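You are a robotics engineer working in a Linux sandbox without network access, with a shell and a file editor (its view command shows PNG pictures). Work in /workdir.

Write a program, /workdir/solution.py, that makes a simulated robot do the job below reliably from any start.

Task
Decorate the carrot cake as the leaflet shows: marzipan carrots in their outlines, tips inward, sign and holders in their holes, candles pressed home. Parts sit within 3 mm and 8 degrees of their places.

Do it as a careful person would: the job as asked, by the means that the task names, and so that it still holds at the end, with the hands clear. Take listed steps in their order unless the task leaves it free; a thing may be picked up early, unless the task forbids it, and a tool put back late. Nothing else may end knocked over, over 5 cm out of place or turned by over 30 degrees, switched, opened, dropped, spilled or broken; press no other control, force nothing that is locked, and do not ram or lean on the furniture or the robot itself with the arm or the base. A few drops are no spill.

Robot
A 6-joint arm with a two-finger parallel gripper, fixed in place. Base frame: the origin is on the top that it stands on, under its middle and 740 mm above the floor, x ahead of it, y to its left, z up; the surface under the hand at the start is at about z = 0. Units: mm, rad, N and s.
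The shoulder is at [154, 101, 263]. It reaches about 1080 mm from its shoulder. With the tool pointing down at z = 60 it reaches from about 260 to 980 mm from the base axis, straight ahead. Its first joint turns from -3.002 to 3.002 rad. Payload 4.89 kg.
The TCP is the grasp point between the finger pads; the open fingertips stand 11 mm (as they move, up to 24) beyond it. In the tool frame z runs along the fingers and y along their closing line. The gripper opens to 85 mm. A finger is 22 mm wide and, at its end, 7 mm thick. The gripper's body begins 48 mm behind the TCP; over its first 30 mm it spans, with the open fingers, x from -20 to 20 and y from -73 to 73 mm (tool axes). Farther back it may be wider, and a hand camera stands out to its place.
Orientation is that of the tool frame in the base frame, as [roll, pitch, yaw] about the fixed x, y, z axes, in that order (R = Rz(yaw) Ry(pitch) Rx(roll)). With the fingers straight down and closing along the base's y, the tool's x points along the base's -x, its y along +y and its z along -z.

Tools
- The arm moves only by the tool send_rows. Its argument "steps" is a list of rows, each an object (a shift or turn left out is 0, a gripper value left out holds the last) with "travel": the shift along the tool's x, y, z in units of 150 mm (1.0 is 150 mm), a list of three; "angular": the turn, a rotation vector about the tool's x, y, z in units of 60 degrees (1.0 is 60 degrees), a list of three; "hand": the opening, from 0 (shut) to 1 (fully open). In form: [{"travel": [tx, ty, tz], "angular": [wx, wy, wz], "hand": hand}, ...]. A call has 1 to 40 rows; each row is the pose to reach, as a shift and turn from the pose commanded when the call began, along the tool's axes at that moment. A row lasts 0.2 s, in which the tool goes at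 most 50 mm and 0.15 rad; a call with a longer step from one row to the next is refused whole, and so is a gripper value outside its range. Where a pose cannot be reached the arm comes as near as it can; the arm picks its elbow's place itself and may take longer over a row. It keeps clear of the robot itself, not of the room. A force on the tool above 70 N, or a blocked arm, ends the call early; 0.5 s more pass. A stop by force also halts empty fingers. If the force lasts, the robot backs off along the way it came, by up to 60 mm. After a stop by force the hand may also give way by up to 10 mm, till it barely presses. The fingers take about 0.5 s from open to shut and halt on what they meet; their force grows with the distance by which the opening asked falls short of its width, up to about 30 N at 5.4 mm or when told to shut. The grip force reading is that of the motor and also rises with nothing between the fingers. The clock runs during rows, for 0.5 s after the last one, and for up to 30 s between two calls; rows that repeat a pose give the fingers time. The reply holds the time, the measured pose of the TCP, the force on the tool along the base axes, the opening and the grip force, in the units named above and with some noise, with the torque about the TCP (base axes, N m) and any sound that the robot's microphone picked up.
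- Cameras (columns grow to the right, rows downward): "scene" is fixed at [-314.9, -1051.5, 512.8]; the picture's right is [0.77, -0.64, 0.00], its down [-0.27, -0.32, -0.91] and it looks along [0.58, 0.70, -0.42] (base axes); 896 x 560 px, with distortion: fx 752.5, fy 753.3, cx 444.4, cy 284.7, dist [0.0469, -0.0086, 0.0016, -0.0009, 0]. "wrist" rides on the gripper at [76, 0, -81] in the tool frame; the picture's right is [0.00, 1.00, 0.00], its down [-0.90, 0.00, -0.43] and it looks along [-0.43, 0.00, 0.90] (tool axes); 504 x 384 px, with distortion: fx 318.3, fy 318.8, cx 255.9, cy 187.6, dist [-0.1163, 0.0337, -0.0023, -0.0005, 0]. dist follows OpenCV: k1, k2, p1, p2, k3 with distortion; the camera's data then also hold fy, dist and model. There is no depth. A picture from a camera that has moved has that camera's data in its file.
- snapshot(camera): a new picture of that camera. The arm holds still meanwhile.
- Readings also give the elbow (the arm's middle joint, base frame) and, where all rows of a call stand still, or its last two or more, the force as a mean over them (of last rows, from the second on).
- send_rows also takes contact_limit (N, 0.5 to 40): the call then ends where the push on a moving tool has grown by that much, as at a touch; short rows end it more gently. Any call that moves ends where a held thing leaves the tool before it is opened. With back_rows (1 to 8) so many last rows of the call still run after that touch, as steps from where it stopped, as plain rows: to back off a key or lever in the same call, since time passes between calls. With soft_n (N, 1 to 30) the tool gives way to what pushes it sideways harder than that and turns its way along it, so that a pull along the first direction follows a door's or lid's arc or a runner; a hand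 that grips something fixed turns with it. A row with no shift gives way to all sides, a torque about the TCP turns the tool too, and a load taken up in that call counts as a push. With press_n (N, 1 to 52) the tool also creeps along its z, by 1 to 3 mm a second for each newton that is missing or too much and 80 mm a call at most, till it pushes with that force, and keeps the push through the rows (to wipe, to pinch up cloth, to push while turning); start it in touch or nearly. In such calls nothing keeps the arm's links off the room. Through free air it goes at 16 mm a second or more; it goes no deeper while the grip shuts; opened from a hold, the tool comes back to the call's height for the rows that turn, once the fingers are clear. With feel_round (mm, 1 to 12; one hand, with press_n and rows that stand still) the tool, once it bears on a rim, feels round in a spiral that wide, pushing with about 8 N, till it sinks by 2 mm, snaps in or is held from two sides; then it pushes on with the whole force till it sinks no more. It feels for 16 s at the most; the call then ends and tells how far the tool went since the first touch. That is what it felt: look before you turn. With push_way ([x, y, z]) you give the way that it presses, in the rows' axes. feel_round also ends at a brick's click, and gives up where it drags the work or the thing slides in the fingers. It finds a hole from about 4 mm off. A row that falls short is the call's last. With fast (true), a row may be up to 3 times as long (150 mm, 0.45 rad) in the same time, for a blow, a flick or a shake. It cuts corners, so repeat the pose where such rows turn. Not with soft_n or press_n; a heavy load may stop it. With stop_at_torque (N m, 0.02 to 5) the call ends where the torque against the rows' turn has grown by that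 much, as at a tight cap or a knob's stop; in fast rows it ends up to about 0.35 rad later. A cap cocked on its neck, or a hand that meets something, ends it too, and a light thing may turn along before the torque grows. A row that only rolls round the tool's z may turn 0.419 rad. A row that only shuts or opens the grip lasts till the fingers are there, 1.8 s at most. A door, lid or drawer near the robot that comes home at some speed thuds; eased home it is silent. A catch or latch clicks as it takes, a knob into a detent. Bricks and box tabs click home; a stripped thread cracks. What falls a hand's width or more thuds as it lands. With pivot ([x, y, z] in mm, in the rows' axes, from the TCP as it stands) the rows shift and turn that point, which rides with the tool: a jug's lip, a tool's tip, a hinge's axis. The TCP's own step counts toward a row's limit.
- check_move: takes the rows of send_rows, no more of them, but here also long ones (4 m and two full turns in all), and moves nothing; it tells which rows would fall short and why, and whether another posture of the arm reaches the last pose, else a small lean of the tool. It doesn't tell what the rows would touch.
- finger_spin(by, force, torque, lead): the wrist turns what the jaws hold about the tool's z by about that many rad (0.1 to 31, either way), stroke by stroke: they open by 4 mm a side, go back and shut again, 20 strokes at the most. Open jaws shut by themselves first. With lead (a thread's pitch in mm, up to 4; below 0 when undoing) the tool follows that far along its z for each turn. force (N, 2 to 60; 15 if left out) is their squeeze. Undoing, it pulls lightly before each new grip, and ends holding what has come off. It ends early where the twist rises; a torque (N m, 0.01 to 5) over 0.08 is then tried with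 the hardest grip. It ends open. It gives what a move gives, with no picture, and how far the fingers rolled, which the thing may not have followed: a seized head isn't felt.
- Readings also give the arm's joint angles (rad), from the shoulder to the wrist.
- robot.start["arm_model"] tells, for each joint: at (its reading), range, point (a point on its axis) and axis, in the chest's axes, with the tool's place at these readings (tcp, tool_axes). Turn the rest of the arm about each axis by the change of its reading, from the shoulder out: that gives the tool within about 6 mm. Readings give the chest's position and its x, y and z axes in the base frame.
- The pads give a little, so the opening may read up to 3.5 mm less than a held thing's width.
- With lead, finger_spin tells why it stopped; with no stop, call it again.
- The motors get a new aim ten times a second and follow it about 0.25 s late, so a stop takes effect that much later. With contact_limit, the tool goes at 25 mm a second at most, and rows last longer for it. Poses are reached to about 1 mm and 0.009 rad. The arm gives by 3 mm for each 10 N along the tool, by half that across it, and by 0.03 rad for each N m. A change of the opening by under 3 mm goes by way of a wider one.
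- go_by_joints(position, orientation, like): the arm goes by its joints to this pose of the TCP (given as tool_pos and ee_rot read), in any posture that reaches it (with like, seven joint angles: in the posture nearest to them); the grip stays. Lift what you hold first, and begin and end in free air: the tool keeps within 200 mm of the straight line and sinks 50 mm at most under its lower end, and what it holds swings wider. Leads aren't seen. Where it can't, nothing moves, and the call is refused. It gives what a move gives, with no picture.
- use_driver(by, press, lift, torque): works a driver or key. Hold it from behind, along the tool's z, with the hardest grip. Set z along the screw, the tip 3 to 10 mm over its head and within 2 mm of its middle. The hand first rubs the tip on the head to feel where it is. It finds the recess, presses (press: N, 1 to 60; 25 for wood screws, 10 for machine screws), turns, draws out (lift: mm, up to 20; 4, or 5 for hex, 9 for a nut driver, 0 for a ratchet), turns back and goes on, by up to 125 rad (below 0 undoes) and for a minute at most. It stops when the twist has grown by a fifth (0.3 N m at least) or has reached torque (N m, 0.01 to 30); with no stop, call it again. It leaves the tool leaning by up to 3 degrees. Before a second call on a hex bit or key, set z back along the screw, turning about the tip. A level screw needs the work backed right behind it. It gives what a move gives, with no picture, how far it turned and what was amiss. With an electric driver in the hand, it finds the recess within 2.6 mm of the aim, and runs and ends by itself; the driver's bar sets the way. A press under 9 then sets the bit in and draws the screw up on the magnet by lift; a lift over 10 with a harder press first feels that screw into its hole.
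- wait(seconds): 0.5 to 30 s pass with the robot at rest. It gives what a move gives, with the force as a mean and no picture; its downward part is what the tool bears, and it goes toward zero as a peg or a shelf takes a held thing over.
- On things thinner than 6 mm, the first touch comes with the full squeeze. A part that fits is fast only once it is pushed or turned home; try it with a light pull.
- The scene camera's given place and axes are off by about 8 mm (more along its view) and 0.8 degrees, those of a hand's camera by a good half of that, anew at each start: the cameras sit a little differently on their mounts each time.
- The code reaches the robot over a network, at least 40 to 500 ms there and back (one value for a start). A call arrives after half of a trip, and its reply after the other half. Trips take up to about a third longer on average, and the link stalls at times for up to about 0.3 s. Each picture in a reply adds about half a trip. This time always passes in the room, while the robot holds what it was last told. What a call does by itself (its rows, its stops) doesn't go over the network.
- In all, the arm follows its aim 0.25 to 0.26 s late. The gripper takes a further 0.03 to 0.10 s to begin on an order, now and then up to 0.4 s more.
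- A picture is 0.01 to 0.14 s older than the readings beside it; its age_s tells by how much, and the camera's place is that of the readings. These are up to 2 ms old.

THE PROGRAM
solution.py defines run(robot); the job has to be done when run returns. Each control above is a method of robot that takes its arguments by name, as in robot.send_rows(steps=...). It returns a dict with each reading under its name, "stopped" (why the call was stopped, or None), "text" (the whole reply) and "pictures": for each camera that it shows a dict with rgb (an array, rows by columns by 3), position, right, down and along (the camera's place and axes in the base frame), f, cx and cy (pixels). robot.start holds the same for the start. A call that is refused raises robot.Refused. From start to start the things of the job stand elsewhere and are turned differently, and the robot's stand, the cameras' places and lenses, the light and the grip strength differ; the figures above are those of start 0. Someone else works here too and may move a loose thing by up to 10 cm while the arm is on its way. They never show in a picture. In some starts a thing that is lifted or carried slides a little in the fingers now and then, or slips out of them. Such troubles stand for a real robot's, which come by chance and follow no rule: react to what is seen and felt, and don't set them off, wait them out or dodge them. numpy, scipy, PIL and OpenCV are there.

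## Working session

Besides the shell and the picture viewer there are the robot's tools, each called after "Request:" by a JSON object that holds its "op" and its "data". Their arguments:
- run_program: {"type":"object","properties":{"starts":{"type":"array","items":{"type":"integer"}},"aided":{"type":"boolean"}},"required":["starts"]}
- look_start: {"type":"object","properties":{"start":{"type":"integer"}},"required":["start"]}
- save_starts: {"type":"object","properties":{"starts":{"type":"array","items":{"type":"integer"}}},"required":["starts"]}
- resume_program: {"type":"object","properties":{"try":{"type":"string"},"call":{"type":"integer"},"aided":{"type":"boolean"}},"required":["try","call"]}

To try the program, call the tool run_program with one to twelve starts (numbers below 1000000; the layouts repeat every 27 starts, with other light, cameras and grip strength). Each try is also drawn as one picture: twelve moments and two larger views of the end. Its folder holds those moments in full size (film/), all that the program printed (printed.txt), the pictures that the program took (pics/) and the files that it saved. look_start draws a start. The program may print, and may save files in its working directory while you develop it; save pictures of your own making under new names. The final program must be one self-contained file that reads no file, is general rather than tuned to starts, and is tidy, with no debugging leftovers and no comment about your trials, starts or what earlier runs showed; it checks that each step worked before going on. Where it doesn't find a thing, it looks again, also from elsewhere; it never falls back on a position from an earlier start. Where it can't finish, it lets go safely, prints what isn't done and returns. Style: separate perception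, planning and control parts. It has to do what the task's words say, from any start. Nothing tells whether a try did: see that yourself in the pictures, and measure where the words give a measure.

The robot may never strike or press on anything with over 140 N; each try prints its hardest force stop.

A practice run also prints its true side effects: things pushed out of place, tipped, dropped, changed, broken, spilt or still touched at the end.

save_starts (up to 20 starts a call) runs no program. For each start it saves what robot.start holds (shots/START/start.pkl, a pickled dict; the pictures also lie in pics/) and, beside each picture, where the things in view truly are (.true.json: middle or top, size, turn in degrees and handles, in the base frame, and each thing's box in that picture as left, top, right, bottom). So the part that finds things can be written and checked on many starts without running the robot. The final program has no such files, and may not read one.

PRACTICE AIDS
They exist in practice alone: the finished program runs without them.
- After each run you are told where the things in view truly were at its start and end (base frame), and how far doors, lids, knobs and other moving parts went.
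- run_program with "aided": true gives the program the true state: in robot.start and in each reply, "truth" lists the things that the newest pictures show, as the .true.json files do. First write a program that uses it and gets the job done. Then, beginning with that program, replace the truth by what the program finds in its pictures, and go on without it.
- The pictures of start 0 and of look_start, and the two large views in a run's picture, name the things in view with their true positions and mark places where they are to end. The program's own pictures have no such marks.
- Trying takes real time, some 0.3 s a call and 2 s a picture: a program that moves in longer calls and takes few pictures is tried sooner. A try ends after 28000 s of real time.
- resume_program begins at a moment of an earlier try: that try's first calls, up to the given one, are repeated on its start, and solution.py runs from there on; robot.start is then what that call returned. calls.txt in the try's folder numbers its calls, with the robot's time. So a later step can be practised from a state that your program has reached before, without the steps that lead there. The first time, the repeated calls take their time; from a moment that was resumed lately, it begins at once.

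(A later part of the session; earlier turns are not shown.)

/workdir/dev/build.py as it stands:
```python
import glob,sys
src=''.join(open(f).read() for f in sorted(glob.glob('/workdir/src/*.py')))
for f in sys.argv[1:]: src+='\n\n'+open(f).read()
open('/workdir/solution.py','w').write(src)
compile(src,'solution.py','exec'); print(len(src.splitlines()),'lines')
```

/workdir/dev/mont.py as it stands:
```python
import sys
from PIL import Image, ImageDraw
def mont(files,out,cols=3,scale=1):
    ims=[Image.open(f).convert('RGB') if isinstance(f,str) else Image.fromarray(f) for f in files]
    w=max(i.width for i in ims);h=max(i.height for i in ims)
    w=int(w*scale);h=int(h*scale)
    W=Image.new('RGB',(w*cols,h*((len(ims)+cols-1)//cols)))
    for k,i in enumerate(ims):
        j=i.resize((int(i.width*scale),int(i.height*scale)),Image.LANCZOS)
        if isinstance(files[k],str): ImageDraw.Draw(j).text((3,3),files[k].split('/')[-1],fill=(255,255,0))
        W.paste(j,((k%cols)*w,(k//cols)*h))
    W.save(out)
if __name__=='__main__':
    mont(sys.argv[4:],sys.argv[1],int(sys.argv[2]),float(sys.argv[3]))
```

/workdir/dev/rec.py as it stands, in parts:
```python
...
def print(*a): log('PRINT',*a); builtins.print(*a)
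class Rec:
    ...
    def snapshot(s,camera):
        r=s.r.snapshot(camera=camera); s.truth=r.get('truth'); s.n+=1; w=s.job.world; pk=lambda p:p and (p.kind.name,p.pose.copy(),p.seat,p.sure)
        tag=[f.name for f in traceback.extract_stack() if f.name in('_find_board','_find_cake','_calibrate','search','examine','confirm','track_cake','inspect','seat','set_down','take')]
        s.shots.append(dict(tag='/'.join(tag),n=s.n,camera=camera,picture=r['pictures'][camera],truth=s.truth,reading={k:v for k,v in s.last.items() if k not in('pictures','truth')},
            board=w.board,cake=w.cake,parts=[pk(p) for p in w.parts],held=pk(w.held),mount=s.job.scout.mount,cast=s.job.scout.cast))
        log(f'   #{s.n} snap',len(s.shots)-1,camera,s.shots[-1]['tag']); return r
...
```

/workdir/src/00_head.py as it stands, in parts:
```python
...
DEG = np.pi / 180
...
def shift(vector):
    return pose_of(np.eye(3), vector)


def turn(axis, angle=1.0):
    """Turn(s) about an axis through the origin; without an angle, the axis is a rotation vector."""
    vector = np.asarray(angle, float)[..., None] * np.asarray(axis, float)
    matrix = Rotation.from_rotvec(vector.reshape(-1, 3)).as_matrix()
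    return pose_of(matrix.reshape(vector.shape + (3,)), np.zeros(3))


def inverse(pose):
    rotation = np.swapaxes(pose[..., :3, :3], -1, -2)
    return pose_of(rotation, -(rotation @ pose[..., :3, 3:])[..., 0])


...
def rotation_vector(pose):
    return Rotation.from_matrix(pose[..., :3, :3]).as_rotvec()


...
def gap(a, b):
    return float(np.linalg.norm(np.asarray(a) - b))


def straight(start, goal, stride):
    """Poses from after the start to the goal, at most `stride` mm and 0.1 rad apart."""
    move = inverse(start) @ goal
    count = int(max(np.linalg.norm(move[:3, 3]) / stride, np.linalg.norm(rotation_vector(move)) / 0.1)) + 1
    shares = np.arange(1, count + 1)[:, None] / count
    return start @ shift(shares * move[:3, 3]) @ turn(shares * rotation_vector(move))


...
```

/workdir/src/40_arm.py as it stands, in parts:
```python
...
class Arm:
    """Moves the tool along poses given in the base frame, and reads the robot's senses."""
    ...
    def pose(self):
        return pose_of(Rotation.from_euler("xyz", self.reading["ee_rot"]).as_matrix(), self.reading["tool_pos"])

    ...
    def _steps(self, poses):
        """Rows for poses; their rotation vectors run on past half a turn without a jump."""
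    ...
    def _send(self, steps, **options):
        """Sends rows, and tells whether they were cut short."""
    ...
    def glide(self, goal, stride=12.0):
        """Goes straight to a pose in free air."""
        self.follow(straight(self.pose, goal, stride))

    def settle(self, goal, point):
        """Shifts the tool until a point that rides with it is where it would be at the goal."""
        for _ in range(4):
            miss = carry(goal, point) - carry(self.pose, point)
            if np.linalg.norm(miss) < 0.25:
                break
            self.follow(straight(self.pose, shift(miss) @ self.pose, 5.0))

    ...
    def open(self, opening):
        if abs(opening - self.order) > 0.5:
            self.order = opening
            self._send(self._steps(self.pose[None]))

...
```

```bash
cd /workdir; cat > dev/ex6.py <<'EOF'
def run(robot):
    np.set_printoptions(suppress=True,precision=1,linewidth=200)
    f=open('log.txt','w')
    arm=Arm(robot); arm.order=0
    up=turn(np.array([-5,-4.2,-79.4])*DEG)[:3,2]; P=shift([489.3-0.35,-102.0+0.45,121]-arm.pose[:3,3])@arm.pose
    def note(tag):
        r=arm.reading; d=(arm.pose-P)[:3,3]
        print(tag,'depth %.1f'%(-d@up-4.5),'side',(d-(d@up)*up)[:2],'rot',np.degrees(rotation_vector(arm.pose@inverse(P))),'F',r['force'],r['opening'],(r['stopped'] or '')[:18],r['clock'],file=f,flush=True)
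    def down(depth,**k):
        d=(arm.pose-P)[:3,3]; v=-(depth+4.5+d@up)*up
        st=arm._steps(straight(arm.pose,shift(v)@arm.pose,1.0)); arm._send(st+st[-1:]*2,**k)
    for k in (dict(contact_limit=8),dict(soft_n=1,contact_limit=8),dict(soft_n=2,contact_limit=8)):
        for off in ([0,0],[1.2,0],[0,-1.2],[-1.2,1.2]):
            arm.glide(shift([*off,0])@P,3); arm.settle(shift([*off,0])@P,np.zeros(3)); note(f'{k} {off} start')
            down(16,contact_limit=3); note('   feel')
            if arm.reading['stopped']: down(16,**k); note('   push')
            down(-4.5); 
    arm.glide(shift(30*up)@P)
EOF
./py dev/build.py dev/ex6.py
```

```text
1998 lines
```

Request:
{"op": "resume_program", "data": {"try": "012_start12", "call": 271, "aided": true}}

```text
start 12: the program ran to its end; ended at 589 s after 90 calls; force stops 0; side effects: none; picture: runs/013_start12/film.png
truly, at the start (base frame, mm): carrot cake middle [530.0, -138.0, 44.0], turned -170.0 degrees; candle holder middle [289.0, -123.0, 17.0], turned 48.0 degrees; candle holder middle [119.0, -392.0, 8.0], turned 116.0 degrees; candle holder middle [469.0, -309.0, 18.0], turned -128.0 degrees; candle holder middle [214.0, -377.0, 8.0], turned -170.0 degrees; marzipan carrot middle [780.0, -437.0, 7.0], turned -11.0 degrees; marzipan carrot middle [772.0, -201.0, 7.0], turned -139.0 degrees; marzipan carrot middle [588.0, -434.0, 17.0], turned 20.0 degrees; birthday sign middle [660.0, -409.0, 48.0], turned -180.0 degrees; birthday candle middle [270.0, -207.0, 41.0], turned 0.0 degrees; birthday candle middle [270.0, -262.0, 41.0], turned 0.0 degrees; birthday candle middle [270.0, -317.0, 41.0], turned 0.0 degrees; birthday candle middle [270.0, -372.0, 41.0], turned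 0.0 degrees; cake board middle [480.0, -312.0, 16.0], turned -180.0 degrees; leaflet middle [480.0, -572.0, 133.0], turned 180.0 degrees
truly, at the end (base frame, mm): carrot cake middle [530.0, -138.0, 44.0], turned -169.0 degrees; candle holder middle [485.0, -104.0, 71.0], turned 109.0 degrees; candle holder middle [119.0, -392.0, 8.0], turned 116.0 degrees; candle holder middle [499.0, -178.0, 79.0], turned 139.0 degrees; candle holder middle [214.0, -377.0, 8.0], turned -170.0 degrees; marzipan carrot middle [522.0, -92.0, 78.0], turned 102.0 degrees; marzipan carrot middle [487.0, -142.0, 83.0], turned -170.0 degrees; marzipan carrot middle [573.0, -126.0, 81.0], turned 10.0 degrees; birthday sign middle [660.0, -409.0, 48.0], turned -180.0 degrees; birthday candle middle [270.0, -207.0, 41.0], turned 0.0 degrees; birthday candle middle [270.0, -262.0, 41.0], turned 0.0 degrees; birthday candle middle [270.0, -317.0, 41.0], turned 0.0 degrees; birthday candle middle [270.0, -372.0, 41.0], turned 0.0 degrees; cake board middle [480.0, -312.0, 16.0], turned -180.0 degrees
```

```bash
cd /workdir; cat runs/013_start12/log.txt
```

```text
{'contact_limit': 8} [0, 0] start depth -4.9 side [-0.1 -0.2] rot [0. 0. 0.] F [-0.2, 0.9, -0.9] 15.3  435.8
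   feel depth 7.3 side [ 0.  -0.2] rot [0. 0. 0.] F [0.1, -0.3, 0.2] 15.3 stopped in row 15: 439.5
   push depth 7.3 side [ 0.1 -0.2] rot [0. 0. 0.] F [-0.3, 0.2, 1.2] 15.3 stopped in row 5:  441.1
{'contact_limit': 8} [1.2, 0] start depth -3.8 side [1.4 0. ] rot [ 0. -0.  0.] F [-0.2, -0.7, 0.8] 15.3  450.3
   feel depth 7.3 side [ 1. -0.] rot [ 0. -0.  0.] F [-0.6, -0.2, 0.7] 15.3 stopped in row 14: 453.8
   push depth 7.3 side [ 1.1 -0. ] rot [ 0. -0.  0.] F [-0.4, -1.1, 0.4] 15.3 stopped in row 4:  455.4
{'contact_limit': 8} [0, -1.2] start depth -4.3 side [ 0.  -1.3] rot [ 0.1 -0.   0. ] F [0.6, 0.2, 0.3] 15.3  462.4
   feel depth -2.0 side [ 0.2 -1.1] rot [ 0.1 -0.   0. ] F [0.7, 0.6, -0.1] 15.3 stopped in row 4:  463.9
   push depth 7.1 side [ 0.3 -0.7] rot [0.1 0.  0. ] F [1.2, 0.3, 0.8] 15.3 stopped in row 14: 467.4
{'contact_limit': 8} [-1.2, 1.2] start depth -4.0 side [-1.3  1.4] rot [-0.2  0.3  0. ] F [-1.0, 0.1, 0.3] 15.3  476.7
   feel depth 5.1 side [-0.9  1.1] rot [-0.3  0.3  0. ] F [0.6, 0.2, -1.1] 15.3 stopped in row 12: 479.8
   push depth 6.8 side [-0.4  0.8] rot [-0.2  0.3 -0.1] F [0.8, 0.6, 0.8] 15.3 stopped in row 6:  481.7
{'soft_n': 1, 'contact_limit': 8} [0, 0] start depth -4.6 side [ 0.1 -0.2] rot [ 0.1 -0.1  0. ] F [-1.7, 2.2, -1.2] 15.3  487.6
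   feel depth 7.0 side [-0.2 -0.5] rot [-0.  -0.2  0. ] F [-0.8, 0.5, 1.3] 15.3 stopped in row 14: 491.1
   push depth 7.1 side [-0.1 -0.6] rot [-0.  -0.2  0. ] F [0.3, 0.0, 1.4] 15.3 stopped in row 5:  492.6
{'soft_n': 1, 'contact_limit': 8} [1.2, 0] start depth -4.3 side [1.  0.4] rot [-0.2  0.1  0.1] F [-1.3, 0.1, -1.0] 15.3  501.9
   feel depth 7.0 side [ 1.4 -0.2] rot [-0.1 -0.   0. ] F [-0.3, -0.4, 0.5] 15.3 stopped in row 14: 505.4
   push depth 7.0 side [ 1.4 -0.1] rot [-0.1 -0.   0. ] F [-0.2, 0.5, 1.2] 15.3 stopped in row 5:  506.9
{'soft_n': 1, 'contact_limit': 8} [0, -1.2] start depth -4.5 side [ 0.  -1.2] rot [ 0.2 -0.2 -0. ] F [1.5, 3.1, 0.7] 15.3  513.9
   feel depth 1.4 side [-0.1 -1.5] rot [-0.1 -0.   0.1] F [0.0, 0.0, -0.7] 0.1 stopped in row 8:  516.2
   push depth 4.3 side [ 0.2 -2.3] rot [-0.1 -0.   0.1] F [1.0, -0.1, 1.0] 0.1 stopped in row 7:  518.2
{'soft_n': 1, 'contact_limit': 8} [-1.2, 1.2] start depth -4.3 side [-1.4  1.2] rot [-0.1 -0.   0.1] F [-0.2, -0.4, -0.3] 0.1  527.0
   feel depth 3.3 side [-0.7  0.9] rot [-0.1 -0.   0.1] F [-0.1, -0.6, 0.9] 0.1 stopped in row 12: 530.2
   push depth 3.4 side [-0.4  0.9] rot [-0.1 -0.   0.1] F [-0.6, 1.0, 0.4] 0.1 stopped in row 5:  531.8
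{'soft_n': 2, 'contact_limit': 8} [0, 0] start depth -5.1 side [-0.5  0.4] rot [-0.1 -0.   0.1] F [0.0, 0.6, -0.3] 0.1  540.1
   feel depth 3.9 side [0.2 0.5] rot [-0.1 -0.   0.1] F [0.1, -0.4, 0.6] 0.1 stopped in row 11: 543.2
   push depth 4.0 side [0.5 0.4] rot [-0.1 -0.   0.1] F [-0.1, 0.7, 0.4] 0.1 stopped in row 5:  544.8
{'soft_n': 2, 'contact_limit': 8} [1.2, 0] start depth -4.8 side [ 1.4 -0.5] rot [-0.1 -0.   0.1] F [-0.7, 0.2, 0.7] 0.1  553.4
   feel depth 4.0 side [ 1.4 -0.2] rot [-0.1 -0.   0.1] F [0.2, -0.4, 0.9] 0.1 stopped in row 12: 556.4
   push depth 4.0 side [ 1.2 -0.5] rot [-0.1 -0.   0.1] F [0.7, -0.2, 1.5] 0.1 stopped in row 4:  558.0
{'soft_n': 2, 'contact_limit': 8} [0, -1.2] start depth -4.4 side [ 0.  -1.3] rot [-0.1 -0.   0.1] F [-0.5, 1.0, -0.8] 0.1  566.6
   feel depth 3.8 side [ 0.4 -0.8] rot [-0.1 -0.   0.1] F [-0.1, 0.1, 0.7] 0.1 stopped in row 11: 569.4
   push depth 3.9 side [ 0.6 -0.9] rot [-0.1 -0.   0.1] F [1.4, 0.1, 1.6] 0.1 stopped in row 5:  571.1
{'soft_n': 2, 'contact_limit': 8} [-1.2, 1.2] start depth -4.1 side [-1.   1.3] rot [-0.1 -0.   0.1] F [-0.6, 0.1, 0.3] 0.1  579.7
   feel depth 3.3 side [-0.4  1.3] rot [-0.1 -0.   0.1] F [-0.9, -0.1, 0.7] 0.1 stopped in row 11: 582.6
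   push depth 3.5 side [0.1 1.1] rot [-0.1 -0.   0.1] F [-0.3, 0.4, 0.5] 0.1 stopped in row 5:  584.2
```

```bash
cd /workdir; ls runs/013_start12/film; ./py - <<'EOF'
from PIL import Image
import glob
fs=sorted(glob.glob('/workdir/runs/013_start12/film/*'))
im=Image.open(fs[1]); print(im.size)
from mont import mont
mont([fs[1],fs[2],fs[4],fs[-1]],'/workdir/pics/a.png',2,1.0)
EOF
```

```text
00_0s.png
01_22s.png
02_75s.png
03_102s.png
04_129s.png
05_161s.png
06_212s.png
07_265s.png
08_328s.png
09_405s.png
10_500s.png
11_589s.png
(640, 400)
```

View /workdir/pics/a.png

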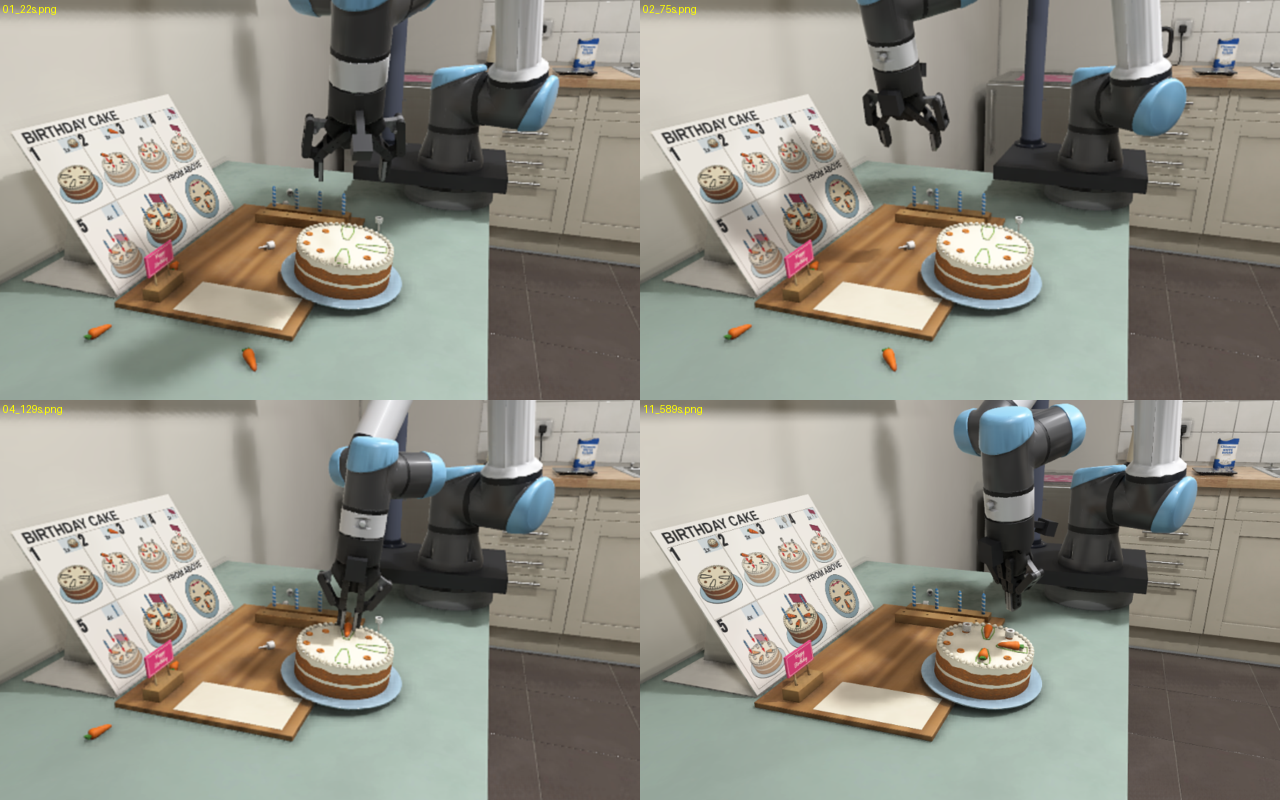

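```bash
cd /workdir; cat > dev/ex6.py <<'EOF'
def run(robot):
    np.set_printoptions(suppress=True,precision=1,linewidth=200)
    f=open('log.txt','w')
    arm=Arm(robot); arm.order=0
    up=turn(np.array([-5,-4.2,-79.4])*DEG)[:3,2]; P=shift([489.3-0.35,-102.0+0.45,121]-arm.pose[:3,3])@arm.pose
    def note(tag,see=False):
        r=arm.reading; d=(arm.pose-P)[:3,3]; t=''
        if see:
            T=robot.snapshot(camera='wrist')['truth']; t=[(x['centre'],x['tilt']) for x in T if 'holder' in x['name'] and gap(x['centre'],[485,-104,80])<30]
        print(tag,'depth %.1f'%(-d@up-4.5),'side',(d-(d@up)*up)[:2],'F',r['force'],r['ft_torque'],r['opening'],(r['stopped'] or '')[:18],arm.pose[:3,3],t,file=f,flush=True)
    def down(depth,**k):
        d=(arm.pose-P)[:3,3]; v=-(depth+4.5+d@up)*up
        st=arm._steps(straight(arm.pose,shift(v)@arm.pose,1.0)); arm._send(st+st[-1:]*2,**k)
    note('start',True)
    down(16,contact_limit=3); note('feel',True)
    d=-(arm.pose-P)[:3,3]@up-4.5
    if d<12:
        for k in range(3):
            st=arm._steps(np.array([shift(-1.0*up)@arm.pose]*4)); arm._send(st); note('step',True); print(arm.reading['text'].splitlines()[-1],file=f)
        way=(arm.pose[:3,:3].T@-up).tolist()
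        st=arm._steps(np.array([arm.pose]*3))
        arm._send(st,press_n=3,feel_round=3,push_way=way); note('round',True); print(arm.reading['stopped'],arm.reading['text'][-300:],file=f)
    arm.open(24); note('open',True)
    arm.glide(shift(30*up)@P); note('end',True)
EOF
./py dev/build.py dev/ex6.py
```

```text
2004 lines
```

Request:
{"op": "resume_program", "data": {"try": "012_start12", "call": 271, "aided": true}}

```text
start 12: the program ran to its end; ended at 454 s after 15 calls; force stops 0; side effects: none; picture: runs/014_start12/film.png
truly, at the start (base frame, mm): carrot cake middle [530.0, -138.0, 44.0], turned -170.0 degrees; candle holder middle [289.0, -123.0, 17.0], turned 48.0 degrees; candle holder middle [119.0, -392.0, 8.0], turned 116.0 degrees; candle holder middle [469.0, -309.0, 18.0], turned -128.0 degrees; candle holder middle [214.0, -377.0, 8.0], turned -170.0 degrees; marzipan carrot middle [780.0, -437.0, 7.0], turned -11.0 degrees; marzipan carrot middle [772.0, -201.0, 7.0], turned -139.0 degrees; marzipan carrot middle [588.0, -434.0, 17.0], turned 20.0 degrees; birthday sign middle [660.0, -409.0, 48.0], turned -180.0 degrees; birthday candle middle [270.0, -207.0, 41.0], turned 0.0 degrees; birthday candle middle [270.0, -262.0, 41.0], turned 0.0 degrees; birthday candle middle [270.0, -317.0, 41.0], turned 0.0 degrees; birthday candle middle [270.0, -372.0, 41.0], turned 0.0 degrees; cake board middle [480.0, -312.0, 16.0], turned -180.0 degrees; leaflet middle [480.0, -572.0, 133.0], turned 180.0 degrees
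truly, at the end (base frame, mm): carrot cake middle [530.0, -137.0, 44.0], turned -170.0 degrees; candle holder middle [486.0, -103.0, 71.0], turned 107.0 degrees; candle holder middle [119.0, -392.0, 8.0], turned 116.0 degrees; candle holder middle [499.0, -178.0, 79.0], turned 139.0 degrees; candle holder middle [214.0, -377.0, 8.0], turned -170.0 degrees; marzipan carrot middle [522.0, -92.0, 78.0], turned 101.0 degrees; marzipan carrot middle [487.0, -141.0, 83.0], turned -170.0 degrees; marzipan carrot middle [573.0, -126.0, 81.0], turned 10.0 degrees; birthday sign middle [660.0, -409.0, 48.0], turned -180.0 degrees; birthday candle middle [270.0, -207.0, 41.0], turned 0.0 degrees; birthday candle middle [270.0, -262.0, 41.0], turned 0.0 degrees; birthday candle middle [270.0, -317.0, 41.0], turned 0.0 degrees; birthday candle middle [270.0, -372.0, 41.0], turned 0.0 degrees; cake board middle [480.0, -312.0, 16.0], turned -180.0 degrees
```

```bash
cd /workdir; cat runs/014_start12/log.txt
```

```text
start depth -16.0 side [ 0.1 -0.9] F [-1.2, 0.1, 0.2] [0.01, 0.01, 0.01] 15.3  [ 489.  -101.2  132.5] [([485.0, -102.0, 94.0], 5)]
feel depth 0.8 side [ 0. -1.] F [0.1, 0.9, 0.6] [0.03, -0.02, -0.01] 15.3 stopped in row 19: [ 489.  -103.1  115.8] [([485.0, -104.0, 78.0], 5)]
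step depth 1.6 side [-0.3 -0.9] F [1.4, 1.7, 1.6] [0.07, -0.1, 0.02] 15.3  [ 488.7 -103.1  115. ] [([485.0, -104.0, 77.0], 5)]
chest axes: [[1.0, 0.0, 0.0], [0.0, 1.0, 0.0], [0.0, 0.0, 1.0]]
step depth 2.8 side [-0.3 -1.3] F [3.5, 0.9, -0.9] [0.04, -0.12, 0.01] 15.3  [ 488.7 -103.6  113.9] [([485.0, -104.0, 76.0], 5)]
chest axes: [[1.0, 0.0, 0.0], [0.0, 1.0, 0.0], [0.0, 0.0, 1.0]]
step depth 3.8 side [-0.3 -1.1] F [-0.5, 0.4, 0.6] [0.01, -0.04, 0.0] 15.3  [ 488.7 -103.5  112.9] [([485.0, -104.0, 75.0], 5)]
chest axes: [[1.0, 0.0, 0.0], [0.0, 1.0, 0.0], [0.0, 0.0, 1.0]]
round depth 6.9 side [ 2.2 -0.2] F [-1.5, -1.6, 0.3] [-0.09, 0.04, 0.03] 15.3 stopped in row 3:  [ 491.2 -102.9  109.7] [([486.0, -103.0, 71.0], 5)]
stopped in row 3: it sank and bears again, or is held from two sides; the commanded pose is now the measured one out the tool's z of: [2.793, -3.142]
the tool went since the first touch: [2.4, 1.2, 0.3]
chest position: [0.1, 0.2, 263.2]
chest axes: [[1.0, 0.0, 0.0], [0.0, 1.0, 0.0], [0.0, 0.0, 1.0]]
stopped in row 3: it sank and bears again, or is held from two sides; the commanded pose is now the measured one
open depth 6.9 side [ 2.2 -0.1] F [0.0, 0.0, 0.7] [0.01, 0.0, 0.05] 24.0  [ 491.2 -102.8  109.7] [([486.0, -103.0, 71.0], 6)]
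end depth -35.1 side [0.5 0.4] F [0.4, 0.9, -0.2] [0.01, 0.01, 0.03] 24.0  [489.4 -97.9 151.4] [([486.0, -103.0, 71.0], 6)]
```

```bash
cd /workdir; grep SEATED runs/012_start7/log.txt | grep -v carrot | tail -42 | cut -c1-120; grep -E 'snap [0-9]+ wrist inspect' runs/012_start7/log.txt | awk '{printf $3" "}'
```

```text
  SEATED holder 2 0.59 [-0.6 -0.1  0.3] [ 2.7  5.3 -0. ] err [-1.7 -1.  -0.6] ttilt 0 tyaw 171.0
  SEATED holder 0 0.72 [-0.2 -0.1  0.2] [-1.2 -0.3 -0. ] err [-0.2 -0.5 -0.6] ttilt 0 tyaw 164.0
  SEATED holder 3 0.59 [-0.3 -0.   0.2] [-4.   4.6  0. ] err [-0.6 -1.4 -0.6] ttilt 0 tyaw 84.0
  SEATED holder 2 0.47 [-0.5 -0.1  0.5] [-0.6  1.  -0. ] err [-0.6 -0.8 -0.3] ttilt 0 tyaw 171.0
  SEATED holder 0 0.81 [-0.2 -0.2  0.6] [ 0.1 -0.8 -0. ] err [-0.3 -0.4 -0.6] ttilt 0 tyaw 164.0
  SEATED holder 3 0.58 [-0.3  0.4  0.5] [-1.2  2.5 -0. ] err [-1.  -0.6 -0.4] ttilt 0 tyaw 84.0
  SEATED holder 1 0.86 [ 0.  -0.3  0.6] [ 1.  -0.6  0. ] err [-0.2 -0.  -0.4] ttilt 0 tyaw -39.0
  SEATED holder 2 0.79 [-0.4  0.2  0.4] [ 4.7  3.1 -0. ] err [-1.5  0.3 -0.2] ttilt 0 tyaw 171.0
  SEATED holder 0 0.73 [-0.4 -0.1  0.2] [-1.  -0.9  0. ] err [-0.2 -0.2 -0.6] ttilt 0 tyaw 164.0
  SEATED holder 3 0.73 [0.2 0.  0.4] [-3.3 -2.1 -0. ] err [ 0.6  0.2 -0.2] ttilt 0 tyaw 84.0
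  SEATED holder 1 0.75 [-0.1 -0.5  0.2] [-0.7 -2.4 -0. ] err [ 0.5 -0.  -0.6] ttilt 0 tyaw -39.0
  SEATED sign 0 0.79 [ 0.8  0.3 -0. ] [-1.9 -2.4 -1.3] err [ 1.5  0.4 -0.3] ttilt 0 tyaw -45.0
  SEATED holder 2 0.73 [-0.1 -0.3 -0.2] [-0.4  0.3 -0. ] err [-0.1 -0.5 -0.8] ttilt 0 tyaw 171.0
  SEATED holder 0 0.75 [-0.3 -0.5  0.3] [-0.6 -1.2 -0. ] err [-0.1 -0.6 -0.4] ttilt 0 tyaw 164.0
  SEATED holder 3 0.60 [0.4 0.5 0.6] [ 5.6 -3.8 -0. ] err [-0.7  1.5  0.1] ttilt 0 tyaw 84.0
  SEATED holder 1 0.65 [-0.5  0.6 -0.2] [ 0.9 -0.4 -0. ] err [-0.1  0.2 -1. ] ttilt 0 tyaw -39.0
  SEATED sign 0 0.68 [ 0.5  0.5 -0.3] [ 0.7 -2.7  0.5] err [ 0.3  0.8 -0.6] ttilt 0 tyaw -45.0
  SEATED candle 1 0.63 [ 1.4 -0.4 -0.2] [-1.4 -4.6 -0. ] err [ 2.   0.8 -0.6] ttilt 0 tyaw 149.0
  SEATED holder 2 0.61 [ 0.8 -0.8 -0.3] [-3.8 -6.  -0. ] err [ 2.1  0.2 -0.7] ttilt 0 tyaw 170.0
  SEATED holder 0 0.75 [-0.3 -0.1 -0.2] [-0.6 -0.6 -0. ] err [-0.4 -0.3 -0.7] ttilt 0 tyaw 164.0
  SEATED holder 3 0.64 [-0.   0.2  0.5] [ 1.8  0.7 -0. ] err [-0.7  0.   0.1] ttilt 0 tyaw 84.0
  SEATED holder 1 0.69 [-1.   1.1 -0.2] [2.7 1.2 0. ] err [-1.2  0.2 -0.8] ttilt 0 tyaw -39.0
  SEATED sign 0 0.78 [ 0.8  0.6 -0.6] [ 0.4 -2.6  0.6] err [ 0.5  0.9 -0.7] ttilt 0 tyaw -45.0
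  SEATED candle 1 0.58 [-3.1  0.8 -0.5] [0.6 5.3 0. ] err [-2.  -1.6 -0.6] ttilt 0 tyaw 149.0
  SEATED candle 2 0.48 [ 1.4 -0.3 -0.5] [ 0.5 -3.1 -0. ] err [ 1.1  0.7 -0.4] ttilt 0 tyaw 134.0
  SEATED holder 2 0.60 [ 0.1 -0.3 -0.4] [ 0.4  0.9 -0. ] err [ 0.1 -0.3 -1.1] ttilt 0 tyaw 170.0
  SEATED holder 0 0.63 [ 0.2 -0.2 -0.2] [ 0.3 -0.4  0. ] err [-0.  -0.  -0.7] ttilt 0 tyaw 164.0
  SEATED holder 3 0.58 [0.6 0.6 0.5] [ 3.7 -4.5 -0. ] err [-0.2  1.6  0. ] ttilt 0 tyaw 84.0
  SEATED holder 1 0.71 [-0.4  0.7 -0.3] [ 1.1 -1.2  0. ] err [ 0.   0.5 -1. ] ttilt 0 tyaw -39.0
  SEATED sign 0 0.68 [ 0.5  0.6 -0.4] [ 0.5 -2.6  0.5] err [ 0.3  0.8 -0.4] ttilt 0 tyaw -45.0
  SEATED candle 1 0.68 [ 1.5 -0.1 -0.6] [-1.4 -4.2  0. ] err [ 1.9  0.9 -0.8] ttilt 0 tyaw 149.0
  SEATED candle 2 0.56 [ 0.7 -0.3 -0.1] [ 0.2 -1.6 -0. ] err [ 0.7  0.1 -0.4] ttilt 0 tyaw 134.0
  SEATED candle 0 0.55 [ 0.3 -0.6 -1. ] [-1.3 -0.6 -0. ] err [ 0.4 -0.4 -1. ] ttilt 0 tyaw 135.0
  SEATED holder 2 0.59 [ 0.1 -0.8 -0.3] [ 1.  -0.4  0. ] err [-0.  -0.3 -1.1] ttilt 0 tyaw 170.0
  SEATED holder 0 0.76 [ 0.4 -0.4 -0.1] [0.8 0.4 0. ] err [-0.3  0.1 -0.9] ttilt 0 tyaw 164.0
  SEATED holder 3 0.51 [0.2 0.3 3.2] [-2.5  0.2 -0. ] err [-0.4 -0.   2.4] ttilt 0 tyaw 84.0
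  SEATED holder 1 0.65 [-0.4  0.   0.3] [-2.   2.6  0. ] err [ 0.  -0.7 -0.5] ttilt 0 tyaw -39.0
  SEATED sign 0 0.62 [0.6 0.3 2.9] [-0.7  0.3  0.6] err [-0.1 -0.2  2.6] ttilt 0 tyaw -45.0
  SEATED candle 1 0.69 [-0.2 -0.1 -0.5] [-0.2 -0.4  0. ] err [ 0.3 -0.1 -0.8] ttilt 0 tyaw 149.0
  SEATED candle 2 0.63 [-0.4 -0.5 -0.6] [0.4 0.5 0. ] err [-0.5 -0.6 -0.9] ttilt 0 tyaw 134.0
  SEATED candle 0 0.62 [ 0.8 -0.7 -0.3] [-0.9 -1.2  0. ] err [ 0.4  0.1 -0.6] ttilt 0 tyaw 135.0
  SEATED candle 3 0.61 [ 0.6  0.3 -0.6] [ 0.8 -0.4  0. ] err [-0.5  0.6 -0.9] ttilt 0 tyaw 137.0
15 16 24 25 33 34 42 43 54 55 67 68 73 74 79 80 85 86 91 92 97 98 103 104 
```

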